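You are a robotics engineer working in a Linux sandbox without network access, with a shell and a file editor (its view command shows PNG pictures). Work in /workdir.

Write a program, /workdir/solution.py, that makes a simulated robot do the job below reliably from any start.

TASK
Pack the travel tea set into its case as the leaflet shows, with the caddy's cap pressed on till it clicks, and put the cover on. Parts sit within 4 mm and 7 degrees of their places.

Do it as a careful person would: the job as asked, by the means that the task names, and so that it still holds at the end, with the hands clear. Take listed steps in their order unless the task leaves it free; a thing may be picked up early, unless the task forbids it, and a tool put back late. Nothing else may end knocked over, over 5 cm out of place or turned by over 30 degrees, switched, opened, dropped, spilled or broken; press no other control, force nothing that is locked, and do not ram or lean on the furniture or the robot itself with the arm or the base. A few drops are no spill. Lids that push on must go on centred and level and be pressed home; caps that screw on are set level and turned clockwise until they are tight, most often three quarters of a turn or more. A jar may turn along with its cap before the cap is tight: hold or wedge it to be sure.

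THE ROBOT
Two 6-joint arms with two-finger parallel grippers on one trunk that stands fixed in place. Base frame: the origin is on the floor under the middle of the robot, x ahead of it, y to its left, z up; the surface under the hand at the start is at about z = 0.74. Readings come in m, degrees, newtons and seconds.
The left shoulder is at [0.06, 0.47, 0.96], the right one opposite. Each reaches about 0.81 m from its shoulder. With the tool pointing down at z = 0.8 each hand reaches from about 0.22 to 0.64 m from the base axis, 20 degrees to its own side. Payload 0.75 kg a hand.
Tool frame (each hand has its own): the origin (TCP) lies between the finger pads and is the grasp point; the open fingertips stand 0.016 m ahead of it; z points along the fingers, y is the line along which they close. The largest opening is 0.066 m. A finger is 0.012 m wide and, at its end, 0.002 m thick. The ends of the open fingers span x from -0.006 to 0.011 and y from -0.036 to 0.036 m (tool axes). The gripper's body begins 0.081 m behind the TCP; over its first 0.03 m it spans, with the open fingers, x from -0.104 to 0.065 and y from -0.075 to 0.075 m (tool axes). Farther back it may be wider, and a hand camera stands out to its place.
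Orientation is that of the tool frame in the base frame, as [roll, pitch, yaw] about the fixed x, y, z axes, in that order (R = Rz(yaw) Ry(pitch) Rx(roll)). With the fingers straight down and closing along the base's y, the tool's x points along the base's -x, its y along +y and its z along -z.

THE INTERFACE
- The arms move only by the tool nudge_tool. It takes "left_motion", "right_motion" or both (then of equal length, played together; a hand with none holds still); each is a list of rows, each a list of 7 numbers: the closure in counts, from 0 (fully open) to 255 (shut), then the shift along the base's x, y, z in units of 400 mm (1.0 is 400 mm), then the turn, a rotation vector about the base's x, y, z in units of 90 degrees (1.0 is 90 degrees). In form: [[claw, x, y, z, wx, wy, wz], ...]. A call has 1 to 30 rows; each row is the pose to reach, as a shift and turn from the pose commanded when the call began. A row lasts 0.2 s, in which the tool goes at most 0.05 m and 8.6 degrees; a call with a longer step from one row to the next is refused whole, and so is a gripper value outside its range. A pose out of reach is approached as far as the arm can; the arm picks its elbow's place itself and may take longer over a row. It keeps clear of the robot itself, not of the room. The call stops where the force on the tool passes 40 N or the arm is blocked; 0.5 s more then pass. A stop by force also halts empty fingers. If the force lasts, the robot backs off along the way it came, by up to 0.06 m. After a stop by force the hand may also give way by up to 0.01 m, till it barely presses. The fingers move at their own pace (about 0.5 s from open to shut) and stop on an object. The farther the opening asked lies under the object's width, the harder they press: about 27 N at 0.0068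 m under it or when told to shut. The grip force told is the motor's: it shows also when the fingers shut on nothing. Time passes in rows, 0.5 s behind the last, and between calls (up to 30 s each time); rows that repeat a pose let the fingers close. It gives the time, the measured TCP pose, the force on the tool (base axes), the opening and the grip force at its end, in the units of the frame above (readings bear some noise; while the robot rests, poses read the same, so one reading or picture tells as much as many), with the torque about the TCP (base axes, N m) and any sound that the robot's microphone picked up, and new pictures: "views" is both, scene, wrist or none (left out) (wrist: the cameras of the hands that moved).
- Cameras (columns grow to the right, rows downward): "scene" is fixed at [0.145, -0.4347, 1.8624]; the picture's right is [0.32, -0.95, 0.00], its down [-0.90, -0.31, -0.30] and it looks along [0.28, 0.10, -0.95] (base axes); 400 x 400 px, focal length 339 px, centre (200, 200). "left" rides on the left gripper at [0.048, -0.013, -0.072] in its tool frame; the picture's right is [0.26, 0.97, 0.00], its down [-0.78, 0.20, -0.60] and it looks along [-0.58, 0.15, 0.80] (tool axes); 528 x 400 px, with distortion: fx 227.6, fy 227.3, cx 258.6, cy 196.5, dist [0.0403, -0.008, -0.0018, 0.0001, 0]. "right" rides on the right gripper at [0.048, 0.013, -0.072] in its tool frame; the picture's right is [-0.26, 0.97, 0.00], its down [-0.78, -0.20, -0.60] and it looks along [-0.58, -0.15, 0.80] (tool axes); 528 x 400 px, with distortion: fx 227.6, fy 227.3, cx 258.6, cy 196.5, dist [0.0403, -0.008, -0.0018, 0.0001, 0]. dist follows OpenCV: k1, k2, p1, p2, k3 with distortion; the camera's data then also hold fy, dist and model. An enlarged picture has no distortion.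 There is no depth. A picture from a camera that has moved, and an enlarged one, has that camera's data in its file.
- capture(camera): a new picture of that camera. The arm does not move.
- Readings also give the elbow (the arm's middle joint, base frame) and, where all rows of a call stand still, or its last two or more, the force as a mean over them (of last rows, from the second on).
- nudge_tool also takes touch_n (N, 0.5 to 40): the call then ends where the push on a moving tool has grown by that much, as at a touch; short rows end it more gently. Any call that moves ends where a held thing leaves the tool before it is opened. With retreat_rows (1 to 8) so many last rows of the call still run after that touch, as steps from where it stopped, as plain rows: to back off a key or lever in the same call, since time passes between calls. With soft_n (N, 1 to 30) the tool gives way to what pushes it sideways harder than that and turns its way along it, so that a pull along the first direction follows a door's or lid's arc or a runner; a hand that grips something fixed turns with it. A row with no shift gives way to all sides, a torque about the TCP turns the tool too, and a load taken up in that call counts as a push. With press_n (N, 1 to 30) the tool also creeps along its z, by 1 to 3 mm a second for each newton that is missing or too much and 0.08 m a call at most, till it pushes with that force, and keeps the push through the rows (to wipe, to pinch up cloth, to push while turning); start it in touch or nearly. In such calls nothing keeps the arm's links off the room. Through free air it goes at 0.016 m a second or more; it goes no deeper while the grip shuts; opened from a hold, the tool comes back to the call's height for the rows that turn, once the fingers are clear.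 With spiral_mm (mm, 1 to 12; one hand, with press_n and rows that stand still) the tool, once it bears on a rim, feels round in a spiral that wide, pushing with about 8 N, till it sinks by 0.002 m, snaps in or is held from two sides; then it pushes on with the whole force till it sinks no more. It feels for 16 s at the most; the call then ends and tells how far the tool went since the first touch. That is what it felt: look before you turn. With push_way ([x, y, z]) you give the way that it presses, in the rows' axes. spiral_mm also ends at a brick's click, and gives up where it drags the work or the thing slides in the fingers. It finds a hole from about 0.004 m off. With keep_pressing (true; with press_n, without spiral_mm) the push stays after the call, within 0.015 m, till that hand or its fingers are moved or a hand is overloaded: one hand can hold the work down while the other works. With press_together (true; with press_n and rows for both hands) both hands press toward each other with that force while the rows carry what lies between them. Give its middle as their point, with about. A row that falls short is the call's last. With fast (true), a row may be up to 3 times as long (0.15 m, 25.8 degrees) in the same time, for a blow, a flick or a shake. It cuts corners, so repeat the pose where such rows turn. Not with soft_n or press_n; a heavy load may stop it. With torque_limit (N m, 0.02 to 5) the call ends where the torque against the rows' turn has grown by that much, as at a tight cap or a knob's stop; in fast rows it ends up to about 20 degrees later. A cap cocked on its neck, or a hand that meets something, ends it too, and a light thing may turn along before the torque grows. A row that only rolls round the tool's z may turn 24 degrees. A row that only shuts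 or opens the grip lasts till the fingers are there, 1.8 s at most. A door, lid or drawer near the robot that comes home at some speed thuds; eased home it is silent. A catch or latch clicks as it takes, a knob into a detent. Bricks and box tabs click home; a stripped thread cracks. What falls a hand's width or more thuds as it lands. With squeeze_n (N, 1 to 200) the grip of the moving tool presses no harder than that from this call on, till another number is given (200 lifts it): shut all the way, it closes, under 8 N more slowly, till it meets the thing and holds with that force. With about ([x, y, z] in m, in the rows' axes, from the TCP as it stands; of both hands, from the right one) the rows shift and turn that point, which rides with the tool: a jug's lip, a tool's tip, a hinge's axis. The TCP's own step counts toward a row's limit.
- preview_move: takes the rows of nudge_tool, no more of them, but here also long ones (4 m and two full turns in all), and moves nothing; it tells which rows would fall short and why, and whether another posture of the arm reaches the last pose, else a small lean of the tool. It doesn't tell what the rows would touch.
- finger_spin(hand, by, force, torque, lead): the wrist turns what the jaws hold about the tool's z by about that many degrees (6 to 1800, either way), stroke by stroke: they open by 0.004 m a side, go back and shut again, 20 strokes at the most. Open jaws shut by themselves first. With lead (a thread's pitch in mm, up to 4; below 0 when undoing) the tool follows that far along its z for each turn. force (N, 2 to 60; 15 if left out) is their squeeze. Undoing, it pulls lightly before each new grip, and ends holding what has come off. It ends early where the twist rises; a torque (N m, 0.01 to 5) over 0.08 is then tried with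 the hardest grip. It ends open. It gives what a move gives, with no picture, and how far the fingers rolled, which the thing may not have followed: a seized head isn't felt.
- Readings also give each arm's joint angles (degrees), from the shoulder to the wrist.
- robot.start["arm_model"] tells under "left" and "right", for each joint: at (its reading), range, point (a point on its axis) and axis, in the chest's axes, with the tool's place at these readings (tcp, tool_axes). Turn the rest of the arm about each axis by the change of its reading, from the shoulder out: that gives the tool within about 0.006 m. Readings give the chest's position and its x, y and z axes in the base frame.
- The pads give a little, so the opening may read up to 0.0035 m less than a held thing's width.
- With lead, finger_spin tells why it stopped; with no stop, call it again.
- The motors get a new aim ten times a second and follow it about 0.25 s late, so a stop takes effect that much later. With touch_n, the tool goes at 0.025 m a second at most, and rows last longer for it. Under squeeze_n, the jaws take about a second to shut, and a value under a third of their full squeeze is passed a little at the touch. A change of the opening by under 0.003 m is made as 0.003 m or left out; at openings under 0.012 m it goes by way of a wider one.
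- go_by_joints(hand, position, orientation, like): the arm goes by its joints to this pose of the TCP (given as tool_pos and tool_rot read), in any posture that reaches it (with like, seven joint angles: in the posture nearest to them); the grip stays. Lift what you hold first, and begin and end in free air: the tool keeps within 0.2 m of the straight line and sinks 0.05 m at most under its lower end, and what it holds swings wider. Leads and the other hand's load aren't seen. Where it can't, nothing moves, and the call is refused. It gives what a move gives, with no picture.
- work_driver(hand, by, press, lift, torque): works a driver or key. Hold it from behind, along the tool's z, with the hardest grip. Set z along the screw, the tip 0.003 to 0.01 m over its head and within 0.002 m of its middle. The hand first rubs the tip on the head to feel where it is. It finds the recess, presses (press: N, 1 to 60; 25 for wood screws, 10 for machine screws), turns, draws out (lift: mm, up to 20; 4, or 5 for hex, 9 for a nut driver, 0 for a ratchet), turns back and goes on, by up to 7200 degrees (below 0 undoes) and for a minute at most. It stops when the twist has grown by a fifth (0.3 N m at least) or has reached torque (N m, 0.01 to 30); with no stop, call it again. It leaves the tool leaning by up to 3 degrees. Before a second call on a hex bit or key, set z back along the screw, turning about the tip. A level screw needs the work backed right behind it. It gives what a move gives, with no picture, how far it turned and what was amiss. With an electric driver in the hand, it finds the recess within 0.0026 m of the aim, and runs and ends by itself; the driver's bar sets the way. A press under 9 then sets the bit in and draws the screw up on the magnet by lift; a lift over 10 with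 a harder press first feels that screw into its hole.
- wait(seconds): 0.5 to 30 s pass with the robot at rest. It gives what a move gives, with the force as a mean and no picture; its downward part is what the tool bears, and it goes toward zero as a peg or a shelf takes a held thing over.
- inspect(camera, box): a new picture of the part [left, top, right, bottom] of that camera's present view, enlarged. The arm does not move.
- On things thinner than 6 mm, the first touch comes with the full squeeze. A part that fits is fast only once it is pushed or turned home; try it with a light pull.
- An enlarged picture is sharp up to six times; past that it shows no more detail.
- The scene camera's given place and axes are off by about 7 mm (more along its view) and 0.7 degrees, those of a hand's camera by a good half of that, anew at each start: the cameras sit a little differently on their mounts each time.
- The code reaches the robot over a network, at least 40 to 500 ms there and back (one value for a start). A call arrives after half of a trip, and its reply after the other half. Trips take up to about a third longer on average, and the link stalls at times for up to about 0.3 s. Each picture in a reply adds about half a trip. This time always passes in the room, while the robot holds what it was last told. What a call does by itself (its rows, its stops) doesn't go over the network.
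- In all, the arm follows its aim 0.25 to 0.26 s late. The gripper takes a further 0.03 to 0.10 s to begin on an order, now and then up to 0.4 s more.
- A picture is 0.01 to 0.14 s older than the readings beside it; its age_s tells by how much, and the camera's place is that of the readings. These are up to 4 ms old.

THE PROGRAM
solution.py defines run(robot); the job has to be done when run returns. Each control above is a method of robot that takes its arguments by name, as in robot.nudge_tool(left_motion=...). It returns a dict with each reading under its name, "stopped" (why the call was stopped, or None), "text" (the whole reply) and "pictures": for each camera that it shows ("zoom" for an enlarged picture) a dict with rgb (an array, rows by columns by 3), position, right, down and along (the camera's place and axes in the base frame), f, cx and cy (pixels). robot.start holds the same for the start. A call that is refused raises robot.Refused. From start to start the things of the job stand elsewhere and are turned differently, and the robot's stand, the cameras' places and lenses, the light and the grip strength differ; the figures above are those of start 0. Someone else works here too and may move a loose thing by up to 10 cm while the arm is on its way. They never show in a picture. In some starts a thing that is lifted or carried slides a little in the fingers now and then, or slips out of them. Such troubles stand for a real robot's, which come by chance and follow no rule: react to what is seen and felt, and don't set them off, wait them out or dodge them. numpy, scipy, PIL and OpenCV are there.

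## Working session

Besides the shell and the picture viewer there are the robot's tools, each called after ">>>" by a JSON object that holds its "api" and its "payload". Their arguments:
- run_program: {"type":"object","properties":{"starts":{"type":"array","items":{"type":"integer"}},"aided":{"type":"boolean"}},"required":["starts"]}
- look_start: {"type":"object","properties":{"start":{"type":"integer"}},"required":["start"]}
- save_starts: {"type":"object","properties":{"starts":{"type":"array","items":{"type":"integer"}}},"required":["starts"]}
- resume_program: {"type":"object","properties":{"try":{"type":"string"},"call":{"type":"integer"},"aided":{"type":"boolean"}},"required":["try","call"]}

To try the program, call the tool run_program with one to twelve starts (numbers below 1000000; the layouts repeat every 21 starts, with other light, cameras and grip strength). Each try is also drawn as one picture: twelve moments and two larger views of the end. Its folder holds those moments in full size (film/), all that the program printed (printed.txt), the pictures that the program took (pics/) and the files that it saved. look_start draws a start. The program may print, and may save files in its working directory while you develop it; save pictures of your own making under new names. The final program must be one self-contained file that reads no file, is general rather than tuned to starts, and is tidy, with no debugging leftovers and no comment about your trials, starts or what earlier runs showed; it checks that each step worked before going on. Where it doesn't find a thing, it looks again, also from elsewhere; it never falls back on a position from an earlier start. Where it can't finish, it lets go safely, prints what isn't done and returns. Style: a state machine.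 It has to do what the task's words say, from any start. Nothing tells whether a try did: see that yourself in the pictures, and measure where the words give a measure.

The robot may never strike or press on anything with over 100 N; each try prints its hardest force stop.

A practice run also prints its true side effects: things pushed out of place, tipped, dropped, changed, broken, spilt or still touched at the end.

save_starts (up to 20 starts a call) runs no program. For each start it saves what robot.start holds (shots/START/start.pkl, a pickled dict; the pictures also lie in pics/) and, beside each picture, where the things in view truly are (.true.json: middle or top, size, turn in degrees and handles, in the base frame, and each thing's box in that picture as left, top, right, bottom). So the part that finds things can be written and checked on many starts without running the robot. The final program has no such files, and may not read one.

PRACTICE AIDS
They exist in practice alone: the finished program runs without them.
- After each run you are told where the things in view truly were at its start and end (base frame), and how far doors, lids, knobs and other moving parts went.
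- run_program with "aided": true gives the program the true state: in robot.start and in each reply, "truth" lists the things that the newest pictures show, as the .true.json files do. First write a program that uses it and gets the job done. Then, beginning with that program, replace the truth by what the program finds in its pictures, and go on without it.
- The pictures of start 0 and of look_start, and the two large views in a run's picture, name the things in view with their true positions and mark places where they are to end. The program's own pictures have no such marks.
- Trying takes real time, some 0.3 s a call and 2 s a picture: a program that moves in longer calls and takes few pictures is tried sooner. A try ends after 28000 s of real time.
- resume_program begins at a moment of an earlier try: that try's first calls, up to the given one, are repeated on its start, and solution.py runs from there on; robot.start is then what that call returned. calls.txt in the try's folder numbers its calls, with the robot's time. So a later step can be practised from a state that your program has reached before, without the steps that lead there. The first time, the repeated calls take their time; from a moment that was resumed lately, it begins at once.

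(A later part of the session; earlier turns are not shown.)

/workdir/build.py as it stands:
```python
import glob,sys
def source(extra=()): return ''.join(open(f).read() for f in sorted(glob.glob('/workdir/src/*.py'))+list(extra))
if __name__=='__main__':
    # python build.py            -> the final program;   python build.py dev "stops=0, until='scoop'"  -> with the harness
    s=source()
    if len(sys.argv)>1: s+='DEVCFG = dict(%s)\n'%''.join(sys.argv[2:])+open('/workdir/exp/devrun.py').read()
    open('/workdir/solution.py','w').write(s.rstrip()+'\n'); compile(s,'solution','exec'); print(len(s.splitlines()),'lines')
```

```bash
cd /workdir; grep -n -A200 "== scoop" runs/043_start44/trace.txt | cut -c1-190 | head -n 75
```

```text
79:== scoop right cost 0.9 tilt 0/0 seat t=360 cpu=58 wall=514
80-   look 175: 4 seen | scoop 0.92 [ 8.9 -3.4 -0. ] tilt 0/0 yaw -0.8 
81-   look 177: 1 seen | scoop 0.92 [ 8.6 -3.5 -0. ] tilt 0/0 yaw -0.7 
82-180 carry scoop w=20.9 f=[-4.1 -5.   3.6]
83-   look 182: 4 seen  | held 0.89 [ 8.5 -4.6 -0.5] tilt 1/1 yaw -1.0 grip [-1.  -0.1  0.3  0.2 -0.3 -0.2]
84-   DROP 188 scoop way let go at [0.393, -0.251, 0.847] tilt 49 -> [([0.315, -0.257, 0.747], 180)]
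85-   BLOCKED 188 ('injected',) ['<module>', 'run', 'run_', 'step', 'carry']
86-Held up: injected
87-188 recover scoop w=65.9 f=[1.9 2.4 3.5]
88-The scoop has slipped out of the fingers.
89-189 search scoop w=0.0 f=[1.8 2.  1.8]
90-   look 194: 1 seen LOST {'scoop'}  
91-   look 196: 2 seen LOST {'scoop'}  
92-   look 198: 2 seen LOST {'scoop'}  
93:== scoop right cost 2.6 tilt 16/9 seat t=414 cpu=64 wall=566
94-   look 202: 3 seen | scoop 0.76 [ 3.3 -4.8 -2.4] tilt 48/180 yaw -0.2 
95:== scoop right cost 13.2 tilt 9/16 [0.357, -0.074, 0.749] t=424 cpu=66 wall=576
96-   look 206: 3 seen | scoop 0.72 [ 2.8 -4.5 -3.2] tilt 46/180 yaw -0.5 
97-   look 208: 2 seen | scoop 0.65 [ 2.3 -3.6 -4.6] tilt 45/180 yaw -0.6 
98-211 carry scoop w=20.9 f=[1.8 1.1 3. ]
99-   look 213: 1 seen  | held -1.00 [ 2.8 -3.7 -5.6] tilt 45/179 yaw -1.2 grip [-0.1  2.3  0.  -0.1  0.1 -0.1]
100-215 line_up scoop w=20.9 f=[-10.3 -13.4  -0.9]
101-   look 216: 1 seen  | held -1.00 [ 8.8 -6.4 -5.4] tilt 24/160 yaw -0.7 grip [-0.1  2.3  0.  -0.1  0.1 -0.1]
102-   look 218: 1 seen  | held -1.00 [ 8.4 -5.9 -5.5] tilt 24/160 yaw -0.8 grip [-0.1  2.3  0.  -0.1  0.1 -0.1]
103-218 set_down scoop w=20.9 f=[2.3 2.  3.2]
104-      219 miss [0.2 0.8 0.2] f [0.8 2.9 3.2] gap 5.5
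105-      220 miss [-0.5  0.6 -1. ] f [4.9 6.6 4.1] gap -2.2
106-220 release scoop w=20.9 f=[4.9 6.6 4.1]
107-   look 224: 3 seen | scoop 0.73 [13.3 -0.3 10.1] tilt 34/180 yaw -1.1 
108:== scoop right cost 7.5 tilt 26/8 seat t=467 cpu=73 wall=633
109-   look 230: 4 seen | scoop 0.94 [11.1 -0.2 -3.5] tilt 61/180 yaw -0.5 
110-230 make_room scoop w=41.8 f=[-1.8 -5.5  2.1]
111-230 search scoop w=41.8 f=[-1.8 -5.5  2.1]
112-   look 236: 2 seen LOST {'scoop'}  
113-   look 238: 2 seen LOST {'scoop'}  
114-   look 240: 4 seen LOST {'scoop'}  
115:== scoop right cost 0.9 tilt 9/9 seat t=513 cpu=85 wall=698
116-   look 244: 4 seen | scoop 0.70 [ 7.  -3.1  0.3] tilt 0/180 yaw -1.8 
117-   look 246: 3 seen | scoop 0.65 [ 8.6 -3.   0.1] tilt 0/180 yaw -0.1 
118-249 carry scoop w=18.4 f=[-0.3 -0.5  4.1]
119-   look 251: 3 seen  | held -1.00 [ 7.5 -4.3 -0.9] tilt 1/179 yaw -0.3 grip [ 1.   0.   0.6  0.1  0.2 -0. ]
120-253 line_up scoop w=18.4 f=[ 4.4  2.  -3.9]
121-   look 254: 2 seen | case 0.77 [ 3.  -6.1 -0.4] tilt 0/0 yaw -1.0 | held -1.00 [ 4.  -6.9 -0.7] tilt 0/180 yaw -0.1 grip [ 1.   0.   0.6  0.1  0.2 -0. ]
122-254 retry scoop w=18.4 f=[ 4.4  2.  -3.9]
123-254 carry scoop w=18.4 f=[ 4.4  2.  -3.9]
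124-   look 255: 2 seen  | held -1.00 [ 3.9 -6.9 -0.7] tilt 0/180 yaw -0.1 grip [ 1.   0.   0.6  0.1  0.2 -0. ]
125-256 line_up scoop w=18.4 f=[-4.9  0.1  1.1]
126-   look 257: 2 seen | case 0.77 [ 3.4 -6.2 -0.4] tilt 0/0 yaw -0.8 | held -1.00 [ 3.9 -7.   0.2] tilt 0/180 yaw -0.1 grip [ 1.   0.   0.6  0.1  0.2 -0. ]
127-257 retry scoop w=18.4 f=[-4.9  0.1  1.1]
128-257 carry scoop w=18.4 f=[-4.9  0.1  1.1]
129-   look 258: 2 seen  | held -1.00 [ 4.  -7.1  0.2] tilt 0/180 yaw -0.2 grip [ 1.   0.   0.6  0.1  0.2 -0. ]
130-259 line_up scoop w=18.4 f=[-1.5  1.1 -6.6]
131-   look 260: 2 seen | case 0.77 [ 3.5 -6.4 -0.4] tilt 0/0 yaw -0.7 | held -1.00 [ 4.2 -6.4 -0.2] tilt 0/180 yaw -0.6 grip [ 1.   0.   0.6  0.1  0.2 -0. ]
132-260 retry scoop w=18.4 f=[-1.5  1.1 -6.6]
133-260 carry scoop w=18.4 f=[-1.5  1.1 -6.6]
134-   look 261: 2 seen  | held -1.00 [ 3.1 -6.4 -0.2] tilt 0/180 yaw -0.6 grip [-0. -0.  0.  0. -0.  0.]
135-   TEXT 262 stopped in row 20 (right hand): the held thing left the tool; the commanded pose is now the measured one
136-   BLOCKED 262 ('stopped in row 20 (right hand): the held thing left the tool; the commanded po ['carry', 'carry', 'travel', 'follow', '_send']
137-Held up: stopped in row 20 (right hand): the held thing left the tool; the commanded pose is now the measured one
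138-262 recover scoop w=0.0 f=[ 4.8  2.6 -0.5]
139-The scoop has slipped out of the fingers.
140-263 search scoop w=0.0 f=[4.6 4.2 0.5]
141-   look 266: 3 seen LOST {'scoop'}  
142-   look 268: 2 seen LOST {'scoop'}  
143-   look 270: 2 seen LOST {'scoop'}  
144-270 make_room scoop w=65.9 f=[-10.8  -5.7  -1.1]
145-270 make_room scoop w=65.9 f=[-10.8  -5.7  -1.1]
146-270 finish scoop w=65.9 f=[-10.8  -5.7  -1.1]
147-END calls=273 t=595 cpu=107 wall=824 left: ['scoop', 'blue cup', 'pot', 'pitcher', 'caddy', 'cap', 'infuser', 'lid', 'cover'] {'blocked': 5, ('search', 'white cup'): 2, ('search', 'green
```

```bash
cd /workdir; cat src/g_plan.py
```

```text
# ---------------------------------------------------------------- planning grips and ways

# Height of the grip on the thing, how far the fingertips reach past it, width there, opening to go in.
HOLDS = {name: np.array(values) * MM for name, values in {
    "scoop": (12.5, 4.5, 22, 42), "pot": (33, 9, 59.5, 66), "pitcher": (45, 11, 52.5, 66), "caddy": (41, 10, 45, 62),
    "cap": (10, 6, 46, 62), "infuser": (33.5, 4.5, 54, 66), "lid": (21, 4.5, 14, 34), "cover": (112.5, 10, 16, 44),
    **{name: (29, 7, 46.3, 63) for name in CUPS}}.items()}
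TRANSIT = TABLE + 0.086  # the height that clears all the parts, packed or not
BACK_OFF = 0.075  # how far from a thing the hand begins to go straight in
LET_GO = 0.012  # how far the fingers open to let go
RELAY = 3.0  # the cost of setting a thing down on the way


@functools.cache
def grips(name, fallen):
    """Tool poses, in a thing's frame, that hold it across its y axis, and what each costs.
    Tall things are best held low down. The dear grips hold a thing high up and by the very
    fingertips, which reaches farther, or lean to a side.
    The scoop is held off its middle, so that the camera sees both its ends."""
    shape, (height, depth) = SHAPES[name], HOLDS[name][:2]
    tilts = (0, 9, 18, 26, 33, 40, 46, 52, -9, -18, -26, -33, -40)
    table = [(tilt, side, height, depth, abs(side) / 8)
             for side in (range(-48, 49, 8) if name == "scoop" else [0]) for tilt in tilts]
    if name in TALL:
        table += [(tilt, 0, max(height - 9 * MM, depth + 21 * MM), depth, -0.8) for tilt in tilts[:6]]
    if shape.round:
        top = max(height, min(shape.height - 8 * MM, height + 5 * MM))
        table += [(tilt, side, top, reach * MM, 18 - 2.5 * reach + abs(side) / 2) for tilt in (43, 46, 49, 52, 55)
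                  for side in (0, -8, 8, -13, 13) for reach in (6.5, 4.5, 2.5) if not side or tilt > 50 and reach > 4]
    if fallen:
        table += [(way * tilt, 0, height if tilt < 100 else 0.4 * shape.height, min(depth, 7 * MM), 0.0)
                  for tilt in (75, 90, 110, 128, 142) for way in (-1, 1)]
    tilt, side, height, depth, cost = np.array(table).T
    R = turn(0, side * DEG) @ turn(1, np.pi - tilt * DEG)
    place = height[:, None] * UP - PAD_X * MM * R[..., 0] - (TIP * MM - depth)[:, None] * R[..., 2]
    return pose(R, place - [0.016 * (name == "scoop"), 0, 0]), cost


def equivalents(name, T, arm):
    """The poses in which a thing looks the same as at T."""
    if not SHAPES[name].round:
        return T @ pose(yaws(180))
    x, y, _ = T[2, :3] if lean(T) > 30 * DEG else (T - arm.base)[:3, 3] * [1, 1, 0] @ T[:3, :3]
    return T @ pose(turn(2, np.arctan2(y, x)) @ yaws(6))


def skin(x, y, z, step):
    """Points on the faces of a box."""
    axes = [np.linspace(*span, int(np.ceil((span[1] - span[0]) / step)) + 1) for span in (x, y, z)]
    return [p for p in itertools.product(*axes) if any(v in span for v, span in zip(p, (x, y, z)))]


# The robot's own stand, and points on the hand behind the fingers.
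STAND = Body("stand", Shape([box((-300, 180), (-620, 620), (0, 828))]), np.eye(4))
HAND = np.array(skin((-22, 22), (-76, 76), (-104, -79), 19) + skin((22, 66), (-28, 28), (-110, -72), 19)
                + skin((-114, -22), (-28, 28), (-136, -88), 20) + skin((-35, 35), (-30, 30), (-230, -100), 35)) * MM


def hand_cloud(width):
    """Points on the hand at an opening, each with the room that it needs."""
    z = np.array([TIP, 12, 7, 0, -8, -18, -32, -47, -60])
    half, outer = np.interp(-z, [-TIP, 47], [5.1, 27]), np.interp(-z, [-TIP, 21, 47], [2.5, 17.5, 26])
    points = [np.c_[PAD_X + s * half, side * (width / MM / 2 + y), z] * MM
              for side in (-1, 1) for s in (-1, 0, 1) for y in ((TIP - z) * 0.09, outer)]
    flanges = [(PAD_X + s * x, side * (width / MM / 2 + y), z)
               for side in (-1, 1) for s in (-1, 1) for y in (28, 37) for x, z in FLANGE]
    body = np.r_[HAND, np.array(flanges) * MM]
    return np.r_[np.c_[np.concatenate(points), np.tile(1 + (TIP - z) / 20, len(points)) * MM],
                 np.c_[body, np.full(len(body), 5 * MM)]]


def load_cloud(shape, grip):
    """Points on a held thing, each with the room that it needs."""
    points = shape.points[::max(1, len(shape.points) // 60)]
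    if not shape.round:
        points = np.r_[points, rectangle(*shape.corners[-1, :2] / MM, 0, 20)[:, :3]]
    return np.c_[apply(inv(grip), points), np.full(len(points), 0.12 * shape.radius)]


def clearance(poses, cloud, bodies, floor=TABLE, most=0.02):
    """For each tool pose, the least room that a cloud has to spare, up to a limit."""
    P = apply(np.float32(poses), np.float32(cloud[:, :3]))
    room = np.minimum(P[..., 2] - floor, most + cloud[:, 3])
    for body in (STAND, *bodies):
        corners = apply(body.T, body.shape.corners)
        low, high = corners.min(0) - most - 6 * MM, corners.max(0) + most + 6 * MM
        near = np.nonzero((P[..., 2] < high[2]) & (P[..., 1] < high[1]) & (P[..., 1] > low[1])
                          & (P[..., 0] < high[0]) & (P[..., 0] > low[0]))
        room[near] = np.minimum(room[near], body.gap(P[near]))
    return (room - cloud[:, 3]).min(-1)


def backed(T, by):
    """Tool poses drawn back along the fingers."""
    return shifted(T, -by * T[..., :3, 2])


def raised(T, cloud):
    """Tool poses lifted, where need be, till a cloud clears everything that stands on the table."""
    bottom = (apply(T, cloud[:, :3])[..., 2] - cloud[:, 3]).min(-1)
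    return shifted(T, np.maximum(TRANSIT - bottom, 0)[..., None] * UP)


def strain(arm, T):
    """How awkward tool poses are for an arm (infinite where it cannot take them).
    Poses like one that has failed count as awkward too."""
    q, possible = arm.solve(T)
    _, shoulder, elbow, roll, pitch, spin = np.moveaxis(q / DEG, -1, 0)
    cost = ((np.maximum(shoulder - 68, 0) / 3) ** 2 + (np.maximum(42 - elbow, 0) / 12) ** 2
            + (np.maximum(np.abs(pitch - 58) - 32, 0) / 8) ** 2 + (roll / 65) ** 4 + (spin / 125) ** 4)
    for failed in arm.shunned:
        cost += 2 * np.exp(-np.square((T - failed) / [0.5, 0.5, 0.5, 0.04]).sum((-2, -1)))
    return np.where(possible, cost, np.inf)


def stances(arm, name, T, bodies, opening, holds, prices=0.0):
    """For each of some grips, the best tool pose on a thing that is at a pose, and its cost."""
    poses = equivalents(name, T, arm)
    tools = poses[:, None] @ holds
    lift = max(TRANSIT - lowest(SHAPES[name], poses[0]), 0.02) * UP
    away = arm.drawn_in(np.stack([shifted(tools, lift), backed(tools, BACK_OFF)]))
    cost = (strain(arm, tools) + 0.3 * strain(arm, away).sum(0) + 0.5 * prices
            + ((np.pi - lean(tools)) / (32 * DEG)) ** 2 + (tools[..., 2, 1] / 0.25) ** 2)
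    cloud, tried = hand_cloud(opening), np.zeros(cost.shape, bool)
    front = cloud[:, 2] > -0.03
    for _ in range(len(poses)):
        best = cost.argmin(0), np.arange(cost.shape[1])
        fresh = tuple(index[~tried[best] & np.isfinite(cost[best])] for index in best)
        if not len(fresh[0]):
            break
        T = tools[fresh]
        way = [backed(T, by) for by in (0.025, 0.05, BACK_OFF)] + [shifted(T, share * lift) for share in (0.4, 1)]
        way = np.r_[T[None], arm.drawn_in(np.stack(way))]
        tips, rest = (clearance(way, cloud[part], bodies) for part in (front, ~front))
        room, spare = np.minimum(tips, rest).min(0), np.r_[tips[1:], rest].min(0)
        free = (tips.min(0) > -0.3 * MM) & (room > -2.5 * MM)
        cost[fresh] += np.where(free, 2 * (1 - spare / 0.02) ** 4 + np.exp(-room / MM), np.inf)
        tried[fresh] = True
    best = cost.argmin(0), np.arange(cost.shape[1])
    return cost[best], tools[best]


@dataclasses.dataclass
class Leg:
    """One arm's way to take a thing from its origin to a goal (None for its seat) with one grip.
    take and leave are the tool's poses at the two ends."""
    cost: float
    name: str
    arm: Arm
    grip: np.ndarray
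    origin: np.ndarray
    take: np.ndarray
    goal: np.ndarray
    leave: np.ndarray


def free_spots(scene, name):
    """Poses on flat, open ground between the arms where a part could be set down, best first, each with
    what it costs more than the first. Things that may roll are best kept well back from the table's edge."""
    shape, bodies = SHAPES[name], scene.others("board")
    rolls, front = name in TALL or lean(scene.bodies[name].T) > UPTURNED, max(scene.edge - 0.012, 0.25)
    spots = lattice(((front + 0.06, 0.6), (-0.3, 0.3)), 0.015, TABLE, yaws(360 if shape.round else 30, (0, 180)))
    foot = apply(spots, np.r_[shape.patches[-1][0], [shape.middle]] * [1, 1, 0])
    level = scene.level(foot)
    spots[:, 2, 3] = level[:, 0]
    room = np.min([body.gap(foot + 0.012 * UP).min(1) for body in bodies], axis=0)
    far = np.hypot(spots[:, 0, 3] - 0.06, np.abs(spots[:, 1, 3]) + 0.47)
    costs = np.maximum(np.c_[far - 0.55, 0.05 - room, front + 0.17 - spots[:, 0, 3]], 0) @ [25, 50, 40 * rolls]
    costs[(np.ptp(level, axis=1) > 0) | (room < 0.012) | (foot[..., 0].min(1) < front + 0.025)] = np.inf
    least = costs.min()
    while np.isfinite(costs.min()):
        spot = spots[costs.argmin()]
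        yield spot, costs.min() - least
        near = norm(spots[:, :2, 3] - spot[:2, 3], axis=1) < 0.04
        costs[near & (np.abs(spots[:, :3, 0] @ spot[:3, 0]) > 0.95)] = np.inf


def plan(scene, arms, name, aside=False):
    """The next leg toward a thing's seat: straight there, or to a free spot from where it goes better.
    To set a part aside is to take it to any free spot. A scoop that lies rolled over
    is laid down there half righted, and rolls the rest of the way. A round part that has fallen
    and cannot be stood up from where it lies is first laid down the better way round. One that is
    upside down and hemmed in is taken out into the open as it is."""
    bodies, origin, (_, _, width, opening) = scene.others(name), scene.bodies[name].T, HOLDS[name]
    shape, rolled = SHAPES[name], name == "scoop" and 25 * DEG < lean(origin) < 70 * DEG
    rest = toppled(shape, turn(0, np.arcsin(origin[2, 1]) / 2))[0] if rolled else np.eye(4)
    fallen, upturned = bool(shape.round and lean(origin) > 50 * DEG), lean(origin) > UPTURNED
    holds, prices = grips(name, fallen)

    def table(T, opening=opening):
        return {arm: stances(arm, name, T, bodies, opening, holds, prices) for arm in arms}

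    def best(sources, targets, goal, onward=0.0):
        arm = min(arms, key=lambda arm: (sources[arm][0] + targets[arm][0]).min())
        costs = sources[arm][0] + targets[arm][0]
        k = costs.argmin()
        return Leg(costs[k] + onward, name, arm, holds[k], origin, sources[arm][1][k], goal, targets[arm][1][k])

    sources = table(origin)
    targets = None if aside else table(scene.seat(name), min(width + LET_GO, OPEN))
    legs = [] if aside else [best(sources, targets, None)]
    for count, (spot, cost) in enumerate(itertools.islice(free_spots(scene, name), 30) if name in PARTS else ()):
        least = min((leg.cost for leg in legs), default=np.inf)
        if least < RELAY + cost + 0.5 or (count > 5 and least < 15):
            break
        there = table(spot)
        onward = RELAY + 0.3 * cost + (0 if aside else best(there, targets, None).cost)
        legs.append(best(sources, table(spot @ rest) if rolled else there, spot @ rest, onward))
        if fallen and count < 4 and min(least, legs[-1].cost) > 10:
            for goal in spot @ pose(yaws(45)) @ toppled(shape, turn(0, min(lean(origin), 90 * DEG)))[0]:
                lying = table(goal)
                further = RELAY + min(best(lying, there, spot).cost, 25) + 3 * abs(goal[1, 2]) * upturned
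                legs.append(best(sources, lying, goal, onward + further))
            if upturned:
                goal = overturned(shape, spot)
                legs.append(best(sources, table(goal), goal, onward + 80))
    return min((leg for leg in legs if np.isfinite(leg.cost)), key=lambda leg: leg.cost, default=None)


def diverted(scene, leg, grip, aside):
    """A leg with a new end that suits the present grip: the seat, else a free spot, else its origin."""
    name = leg.name
    spots = free_spots(scene, name) if name in PARTS and "case" not in scene.lost else ()
    goals = [] if aside else [leg.goal]
    for goal in itertools.chain(goals, (spot for spot, _ in itertools.islice(spots, 30)), [leg.origin]):
        cost, tool = stances(leg.arm, name, scene.seat(name) if goal is None else goal, scene.others(name),
                             min(HOLDS[name][2] + LET_GO, OPEN), grip[None])
        if cost[0] < 15:
            return dataclasses.replace(leg, grip=grip, goal=goal, leave=tool[0])
    leave = shifted(leg.take, (lowest(SHAPES[name], leg.origin) - lowest(SHAPES[name], leg.take @ inv(grip))) * UP)
    return dataclasses.replace(leg, grip=grip, goal=leave @ inv(grip), leave=leave)


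def outlooks(arm, point, bodies):
    """Tool poses from which an arm's camera sees a point from up to three sides, and their cost."""
    radial, tilts = np.arctan2(*(point - arm.base[:3, 3])[1::-1]), np.arange(-10, 51, 10) * DEG
    R = pointing(radial + np.array([[-55], [0], [55]]) * DEG, tilts)
    T = raised(pose(R, point - R @ [-0.06, 0.0, 0.165]), hand_cloud(OPEN))
    costs = strain(arm, T) + (tilts / (40 * DEG)) ** 2
    costs[clearance(T, hand_cloud(OPEN), bodies) < 0.015] = np.inf
    return [row[cost.argmin()] for row, cost in zip(T, costs) if cost.min() < 20], np.minimum(costs.min(1), 20).sum()


def route(arm, goal, cloud, bodies):
    """Joint angles for a way to a tool pose: direct where that is clear, else higher and nearer the shoulder."""
    start, best = arm.tool, (-np.inf, None)
    for rise, pull in ((0, 0), (0.03, 0), (0.03, 0.04), (0.07, 0.06), (0.1, 0.12), (0.12, 0.18)):
        vias = [shifted(T, rise * UP - pull * unit((T - arm.base)[:3, 3] * [1, 1, 0])) for T in (start, goal) if rise]
        q, possible = arm.solve(np.array([start] + vias + [goal]))
        if not possible[1:].all():
            continue
        marks = np.r_[0, np.cumsum(np.abs(np.diff(q, axis=0) / [1, 1, 1.5, 2, 2, 2]).max(1) + 1e-6)]
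        count = int(marks[-1] / (3.5 * DEG)) + 3
        at = marks[-1] * (0.5 - 0.5 * np.cos(np.pi * np.arange(count + 1) / count))
        path = np.stack([np.interp(at, marks, angles) for angles in q.T], 1)
        tools, _, points = chain(arm.base, path)
        room = clearance(tools, cloud, bodies, TRANSIT - 0.025, 0.03)
        forearm = points[:, 2:3] + np.linspace(0, 1, 7)[:, None] * (points[:, 3:4] - points[:, 2:3])
        room = np.min([room] + [body.gap(forearm).min(1) - 0.035 for body in bodies if body.name == "leaflet"], axis=0)
        places = tools[:, :3, 3]
        needed = np.minimum(*(room[k] - 2 * MM + 0.2 * norm(places - places[k], axis=1) for k in (0, -1)))
        best = max(best, ((room - np.minimum(needed, 0.015)).min(), path[1:]), key=lambda entry: entry[0])
        if best[0] >= 0:
            break
    if best[0] < -0.012:
        raise Blocked("no free way")
    return best[1]
```

```bash
cd /workdir; cat src/h_job.py
```

```text
# ---------------------------------------------------------------- the job

# Hand poses for a look at the whole worktop: x, y, z, azimuth and tilt of the fingers.
VIEWPOINTS = {
    "left": [(0.33, 0.25, 1.03, 0, -10), (0.44, 0.26, 1.00, -20, -20), (0.52, 0.30, 0.97, -10, 5),
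             (0.44, 0.24, 0.99, 55, -5), (0.40, 0.13, 0.99, -5, -15), (0.32, 0.05, 1.02, -10, -10),
             (0.50, 0.12, 0.96, -38, 12), (0.35, 0.09, 1.00, -52, -10), (0.44, 0.22, 0.98, -115, -5)],
    "right": [(0.46, -0.58, 1.03, -20, -15), (0.34, -0.54, 1.07, 0, -10), (0.43, -0.28, 1.01, -50, -5),
              (0.33, -0.22, 1.03, 0, -10), (0.42, -0.23, 1.00, 30, -20), (0.34, -0.09, 1.00, 52, -10),
              (0.48, -0.12, 0.96, 40, 12), (0.43, -0.25, 0.98, 115, -5)]}
# The leaflet's steps. Within one of them the order is free.
STEPS = [["scoop"], CUPS, TALL, ["cap"], ["infuser"], ["lid"], ["cover"]]
MOST_LEGS, MOST_SEARCHES, MOST_SURVEYS, MOST_PRESSES, MOST_STOPS = 14, 6, 3, 2, 15


class Job:
    """The state machine: each state is a method that returns the next state, or None at the end.

    After the survey, each leg goes select, (preview), approach, grasp, carry, line_up, insert or
    set_down, release, check and back to select, which accepts a thing once it is seen in its seat.
    search, make_room, withdraw, retry, press and recover put right what a check finds amiss.
    """

    def __init__(self, robot):
        self.arms, self.refused = [Arm(robot, hand) for hand in HANDS], robot.Refused
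        self.scene, self.tries, self.done = Scene(self.arms), collections.Counter(), []
        self.arm, self.name, self.leg = self.arms[0], None, None
        # While a thing is held: the tool's pose in its frame as last seen, and as when it last lay firm.
        self.grip = self.grasped = None
        self.unclicked = False

    def run(self):
        state = self.survey
        while state:
            state = self.step(state)
        left = [name for name in SEATS if name not in self.done] + ["the cap's click"] * self.unclicked
        print("Not done: " + ", ".join(left) if left else "The set is packed and covered.")

    def step(self, state):
        """Run a state. A stop leads to recover, and too many of them to the end."""
        try:
            return state()
        except (Blocked, self.refused, np.linalg.LinAlgError) as stop:
            print(f"Held up: {stop}")
            self.tries["blocked"] += 1
            if self.tries["blocked"] < MOST_STOPS:
                return self.recover
            return self.finish if self.tries["blocked"] < MOST_STOPS + 3 else None

    # -------- the thing in hand

    @property
    def body(self):
        return self.scene.bodies[self.name]

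    @property
    def parent(self):
        """What the thing is about to be set on, unless that is a free spot."""
        return SEATS[self.name][0] if self.leg.goal is None else None

    @property
    def depth(self):
        """How far the thing has to go in."""
        return SEATS[self.name][2] * MM if self.parent else 0.0

    def holding(self):
        return self.arm.width > 6 * MM

    def slid(self):
        """Whether the grip is no longer the one that the leg was planned for."""
        change = log6(inv(self.leg.grip) @ self.grip)
        return norm(change[:3]) > 7 * MM or norm(change[3:]) > 6 * DEG

    def rest(self):
        """The pose in which the thing is to be left."""
        planned = self.leg.leave @ inv(self.leg.grip)
        if not self.parent:
            return planned
        seat = self.scene.seat(self.name)
        if self.body.shape.round:
            return pose(levelled(planned)[:3, :3], seat[:3, 3])
        return max(equivalents(self.name, seat, self.arm), key=lambda T: T[:3, 0] @ planned[:3, 0])

    def aim(self, height):
        """The tool pose that holds the thing at a height over its place."""
        return shifted(self.rest(), height * UP) @ self.grip

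    def gap(self):
        """How far the highest point of the thing's foot is from being down."""
        return foot(self.body.shape, inv(self.rest()) @ self.arm.tool @ inv(self.grip))

    # -------- moving and looking

    def cloud(self):
        """Points on the working hand and on what it holds."""
        cloud = hand_cloud(self.arm.width)
        return cloud if self.grip is None else np.r_[cloud, load_cloud(self.body.shape, self.grip)]

    def lift(self):
        """Take the working hand up till it clears all that stands on the table."""
        T = raised(self.arm.tool, self.cloud())
        if T[2, 3] > self.arm.tool[2, 3] + 3 * MM:
            self.arm.follow(self.arm.solve(self.arm.drawn_in(between(self.arm.tool, T, 9)))[0])

    def travel(self, T):
        """Take the working hand over everything to a tool pose, or to above it."""
        self.lift()
        cloud, bodies = self.cloud(), self.scene.others(None if self.grip is None else self.name)
        self.arm.follow(route(self.arm, self.arm.drawn_in(raised(T, cloud), 11 * MM), cloud, bodies))

    def park(self, arm):
        """Take a hand up and out to its own side."""
        self.arm, side = arm, arm.side
        T = pose(pointing(side * 45 * DEG), arm.given_base[:3, 3] + [0.21, side * 0.21, 0.08])
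        if norm((arm.tool - T)[:3, 3]) > 0.06:
            self.travel(T)

    def use(self, arm, opening):
        """Get the other arm out of an arm's way, and open this one's fingers."""
        self.park(self.arms[1 - self.arms.index(arm)])
        self.arm = arm
        if abs(arm.width - opening) > 2 * MM:
            self.lift()
            arm.grip(opening)

    def tour(self, count):
        """Take both hands to their viewpoints in turn, a little differently each time."""
        aside = (count + 1) % 3 - 1
        for arm in self.arms:
            self.use(arm, OPEN)
            for x, y, z, azimuth, tilt in VIEWPOINTS[arm.hand]:
                self.travel(pose(pointing((azimuth + 12 * aside) * DEG, tilt * DEG), (x, y + 0.03 * aside, z)))
                yield arm

    def look(self, focus=None):
        """Update the scene and the grip from a new shot. Returns the shot and the fits made in it."""
        shot, scene = self.arm.look(), self.scene
        shot.mask_fingers()
        if self.grip is None:
            return shot, scene.observe(shot, None, focus)
        floor = lowest(self.body.shape, scene.flat(self.name, shot.tool @ inv(self.grip)))
        fit, slid = in_hand(shot, self.name, self.grasped, scene.others(self.name) if self.name in PARTS else (), floor)
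        fits = {self.name: fit} if fit.support > 0.6 else {}
        self.grip = inv(fit.T) @ shot.tool if fits else self.grip
        if slid:
            print(f"The {self.name} has slid in the fingers.")
            self.grasped = self.grip
        scene.put(self.name, shot.tool @ inv(self.grip))
        fits.update(scene.observe(shot, self.name, focus))
        shot.mask(self.body.shape, shot.tool @ inv(self.grip))
        return shot, fits

    def confirm(self, name):
        """Look at a thing; if it does not show where it should, look for it round about. Returns
        whether it is still within a few millimetres and degrees of where it was taken to be."""
        before = self.scene.bodies[name].T
        shot, fits = self.look(name)
        if name not in fits:
            self.scene.find([shot], [name], around(before[:3, 3], 0.13))
        change = self.scene.bodies[name].T - before
        turned = change[:3, 2] if SHAPES[name].round else change[:3, :3] * 0.7
        return name not in self.scene.lost and norm(change[:3, 3]) < 0.012 and norm(turned) < 8 * DEG

    def push(self, T):
        """Press down at a tool pose, harder and harder till the cap snaps home, and ease off."""
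        for depth in np.arange(3, 31, 3) * MM:
            if "snap" in self.arm.heard or self.arm.push > 26:
                break
            self.arm.follow(self.arm.solve(shifted(T, -depth * UP)[None])[0], learn=0)
        self.arm.straight(self.arm.tool, learn=0)

    # -------- states

    def survey(self):
        """Find everything from all viewpoints."""
        self.scene, misses = Scene(self.arms), self.tries["survey"]
        self.scene.survey([arm.look() for arm in self.tour(misses)], misses)
        self.tries["survey"] += 1
        if "case" in self.scene.bodies:
            return self.select
        return self.survey if self.tries["survey"] < MOST_SURVEYS else self.finish

    def select(self):
        """Choose the next thing in the leaflet's order, and how to take it."""
        scene, tries = self.scene, self.tries
        step = next(filter(None, ([name for name in step if name not in self.done] for step in STEPS)), [])
        for name in ("case", *SEATS) if step else ():
            if name in scene.lost and tries["search", name] < (MOST_SEARCHES if name in ("case", *step) else 2):
                self.name = name
                return self.search
        ready = [name for name in step if name not in scene.lost and tries[name] < MOST_LEGS]
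        if not ready or "case" in scene.lost:
            return self.finish
        for name in ready:
            if scene.seated(name, tries[name]):
                self.name = name
                return self.accept
        self.leg = plan(scene, self.arms, self.name) if self.name in ready else None
        self.leg = self.leg or min(filter(None, (plan(scene, self.arms, name) for name in ready)),
                                   key=lambda leg: leg.cost, default=None)
        self.name = self.leg.name if self.leg else ready[0]
        tries[self.name] += 1
        if not self.leg:
            return self.make_room
        bare = norm((self.body.T - scene.seat(self.name))[:2, 3]) > 1.2 * self.body.shape.size
        return self.preview if bare and (self.parent in PARTS or self.name == "cover") else self.approach

    def make_room(self):
        """No grip will do: look at the thing afresh, and the next time move a neighbour away."""
        scene, places = self.scene, np.array([self.body.middle, self.scene.seat(self.name)[:3, 3]])
        self.tries["room"] += 1
        if self.tries["room"] % 2:
            scene.lost.add(self.name)
            return self.select
        apart = {body.name: norm(places - body.middle, axis=1).min()
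                 for body in scene.others(self.name, *scene.packed) if body.name in PARTS}
        near = sorted((name for name in apart if apart[name] < 0.15), key=apart.get)
        self.leg = next(filter(None, (plan(scene, self.arms, name, aside=True) for name in near)), None)
        self.name = self.leg.name if self.leg else self.name
        return self.approach if self.leg else self.select

    def search(self):
        """Look for a lost thing round where it was, and every other time from all viewpoints."""
        scene, name, shots = self.scene, self.name, []
        self.tries["search", name] += 1
        if name in scene.bodies and self.tries["search", name] % 2:
            point = self.body.middle * [1, 1, 0] + (TABLE + (0.15 if name == "cover" else 0.02)) * UP
            options = {arm: outlooks(arm, point, scene.others()) for arm in self.arms}
            self.use(min(options, key=lambda arm: options[arm][1]), OPEN)
            for T in options[self.arm][0]:
                self.travel(T)
                shots.append(self.look()[0])
            area = around(point, 0.16)
        else:
            tours = self.tries["search", name] // 2
            shots = [self.look()[0] for _ in self.tour(tours)]
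            area = search_area(name, max(tours - 1, 0))
        scene.find(shots, scene.lost.intersection(PARTS) if name in PARTS else [name], area)
        if name not in scene.lost:
            self.tries["search", name] += self.tries["search", name] % 2
        return self.select

    def preview(self):
        """Look at a seat that the thing will hide, from where the hand will be."""
        self.use(self.leg.arm, OPEN)
        slanting = lean(self.leg.leave) < 135 * DEG
        self.travel(backed(shifted(self.leg.leave, (self.depth + 0.02) * UP), 0.06 * slanting))
        if not self.confirm("case"):
            return self.select
        if self.parent != "case":
            self.look(self.parent)
        return self.approach

    def approach(self):
        """Bring the open fingers round the thing, looking at it on the way."""
        leg, arm, (_, depth, _, opening) = self.leg, self.leg.arm, HOLDS[self.name]
        hold = inv(leg.origin) @ leg.take

        def take():
            if not self.body.shape.round:
                return self.body.T @ hold
            swing = Rotation.from_rotvec(np.cross(leg.origin[:3, 2], self.body.T[:3, 2])).as_matrix()
            return pose(swing @ leg.origin[:3, :3], self.body.T[:3, 3]) @ hold

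        self.use(arm, opening)
        self.travel(backed(take(), BACK_OFF))
        for by in (BACK_OFF, 0.03):
            arm.straight(arm.drawn_in(backed(take(), by)))
            if not self.confirm(self.name):
                return self.select
        leg.take, leg.origin = take(), self.body.T
        arm.settle(backed(leg.take, depth + 0.01), 1.2 * MM)
        return self.grasp if arm.settle(leg.take, 1.8 * MM, learn=4.5 * MM) < 4.5 * MM else self.withdraw

    def grasp(self):
        """Shut the fingers, and check by their opening that they hold the thing."""
        grip = pinched(self.name, self.leg.grip @ inv(self.leg.take) @ self.arm.tool)
        self.arm.grip(0.0)
        if not self.holding() or not -12 * MM < self.arm.width - HOLDS[self.name][2] < 3.5 * MM:
            self.arm.grip(HOLDS[self.name][3])
            return self.withdraw
        self.grip = self.grasped = grip
        return self.carry

    def withdraw(self):
        """Back off from a grasp that did not come about."""
        self.arm.shunned.append(self.leg.take)
        self.arm.straight(self.arm.drawn_in(backed(self.arm.tool, BACK_OFF)), learn=0)
        self.confirm(self.name)
        return self.select

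    def carry(self):
        """Lift the thing, see how it lies in the fingers, and take it over its place."""
        self.lift()
        self.look()
        if self.slid():
            self.leg = diverted(self.scene, self.leg, self.grip, aside=False)
        self.travel(self.aim(0.0))
        return self.line_up if self.holding() else self.recover

    def line_up(self):
        """Bring the thing down to just over its place by eye."""
        arm, scene, before = self.arm, self.scene, self.scene.bodies["case"].T
        for height in (22 * MM, 7 * MM, None) if self.parent else (12 * MM, None):
            shot, fits = self.look("case" if self.parent else None)
            if self.parent and "case" in scene.strays:
                scene.find([shot], ["case"], around(before[:3, 3], 0.13))
            if self.parent and ("case" in scene.lost or self.name not in fits):
                return self.retry
            changed = self.slid() or norm((scene.bodies["case"].T - before)[:3, 3]) > 0.012
            if changed and self.tries["divert", self.name] < MOST_LEGS:
                self.tries["divert", self.name] += 1
                self.leg = diverted(scene, self.leg, self.grip, aside=False)
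                return self.carry
            if height:
                arm.straight(arm.drawn_in(self.aim(self.depth + height)))
        return self.insert if self.parent else self.set_down

    def set_down(self):
        """Lower the thing onto a free spot till it stands."""
        for height in (6 * MM, -1.5 * MM):
            self.arm.straight(self.aim(height), 0.004, learn=0)
            if self.arm.tool[2, 3] > self.aim(height)[2, 3] + 4 * MM:
                break
        return self.release

    def insert(self):
        """Lower the thing into its seat. Where it meets a rim, circle on that to find the way in."""
        arm, depth = self.arm, self.depth
        arm.heard = ""
        arm.settle(self.aim(depth + 3.5 * MM), 0.9 * MM)
        for radius in (0.0, 1.7, 3.2):
            entry = self.aim(max(depth - 7 * MM, -2 * MM))
            if radius:
                arm.follow(arm.solve(pose(None, circle(radius, 0, 14)[:, :3]) @ entry)[0], learn=0)
            arm.straight(entry, 0.004, learn=0)
            if self.gap() < depth - 3 * MM:
                arm.straight(self.aim(-2 * MM), 0.004, learn=0)
                self.look()
                if -8 * MM < self.gap() < max(2.8 * MM, 0.35 * depth):
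                    if self.name == "cap":
                        self.push(self.aim(0.0))
                    elif self.name in NESTED and norm((arm.tool - self.aim(0.0))[:2, 3]) > 1.1 * MM:
                        arm.settle(self.aim(0.8 * MM), 0.9 * MM, learn=2.5 * MM)
                    return self.release
        return self.release if "snap" in arm.heard else self.retry

    def retry(self):
        """The thing has not gone in: try again, and every third time set it aside for a new grip."""
        self.tries["retry", self.name] += 1
        if self.tries["retry", self.name] % 3 == 0 or "case" in self.scene.lost:
            self.leg = diverted(self.scene, self.leg, self.grip, aside=True)
        return self.carry

    def release(self):
        """Ease off, let go and back away."""
        arm, scene, name = self.arm, self.scene, self.name
        scene.put(name, arm.tool @ inv(self.grip))
        if not self.parent:
            scene.enter(name, scene.flat(name, self.body.T) if name == "scoop" else self.body.T)
        scene.lost.add(name)
        arm.straight(arm.tool, learn=0)
        self.grip = None
        arm.grip(min(HOLDS[name][2] + LET_GO, OPEN))
        arm.straight(arm.drawn_in(backed(arm.tool, 0.05)), 0.008, learn=0)
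        return self.check

    def check(self):
        """See where the thing has come to rest."""
        self.scene.lost.discard(self.name)
        self.confirm(self.name)
        if self.name == "cap" and "snap" in self.arm.heard:
            self.scene.put(self.name, self.scene.seat(self.name))
        return self.select

    def accept(self):
        """A thing sits where it belongs. The cap also has to have snapped home."""
        if self.name == "cap":
            self.unclicked = not any("snap" in arm.heard for arm in self.arms)
            if self.unclicked and self.tries["press"] < MOST_PRESSES:
                return self.press
        self.scene.pack(self.name)
        self.done.append(self.name)
        return self.select

    def press(self):
        """Push the cap home with the shut fingertips."""
        arm, R = self.leg.arm, self.leg.leave[:3, :3]
        corner = np.array([PAD_X - 5.1 * np.clip(R[2, 0] / 0.1, -1, 1), 0.0, TIP]) * MM
        touch = pose(R, apply(self.body.T, self.body.shape.height * UP) - R @ corner)
        self.tries["press"] += 1
        self.use(arm, 0.0)
        self.travel(shifted(touch, 0.02 * UP))
        arm.settle(shifted(touch, 5 * MM * UP), 1.2 * MM)
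        self.push(touch)
        arm.straight(arm.drawn_in(shifted(touch, 0.04 * UP)), learn=0)
        arm.grip(OPEN)
        return self.check

    def recover(self):
        """After a stop: rise, and go on with what is in the hand, or look for what has left it."""
        if self.leg:
            self.leg.arm.shunned.append(self.leg.take if self.grip is None else self.leg.leave)
        if self.grip is not None:
            self.arm.grip(0.0)
            if not self.holding():
                print(f"The {self.name} has slipped out of the fingers.")
                self.scene.put(self.name, self.arm.tool @ inv(self.grip))
                self.scene.lost.add(self.name)
                self.grip = None
        self.lift()
        if self.grip is not None:
            return self.retry
        return self.select if "case" in self.scene.bodies else self.survey

    def finish(self):
        """Put back whatever is still held, and take both hands clear."""
        if self.grip is not None:
            self.travel(self.leg.take)
            self.arm.straight(self.leg.take, 0.006, learn=0)
            self.grip = None
            self.arm.grip(OPEN)
        for arm in sorted(self.arms, key=lambda arm: arm is not self.arm):
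            self.park(arm)


def run(robot):
    """Do the job, and print how it has ended."""
    Job(robot).run()
```

```bash
cd /workdir; python build.py dev 'steps=[["blue cup","black cup"],["pitcher","caddy"]], drop=["blue cup","black cup","pitcher","caddy"], modes=["lift","way","way","goal"], tilt=(25,60), cpu=800, wall=1500, blocked=10, stops=3'
```

```text
2209 lines
```

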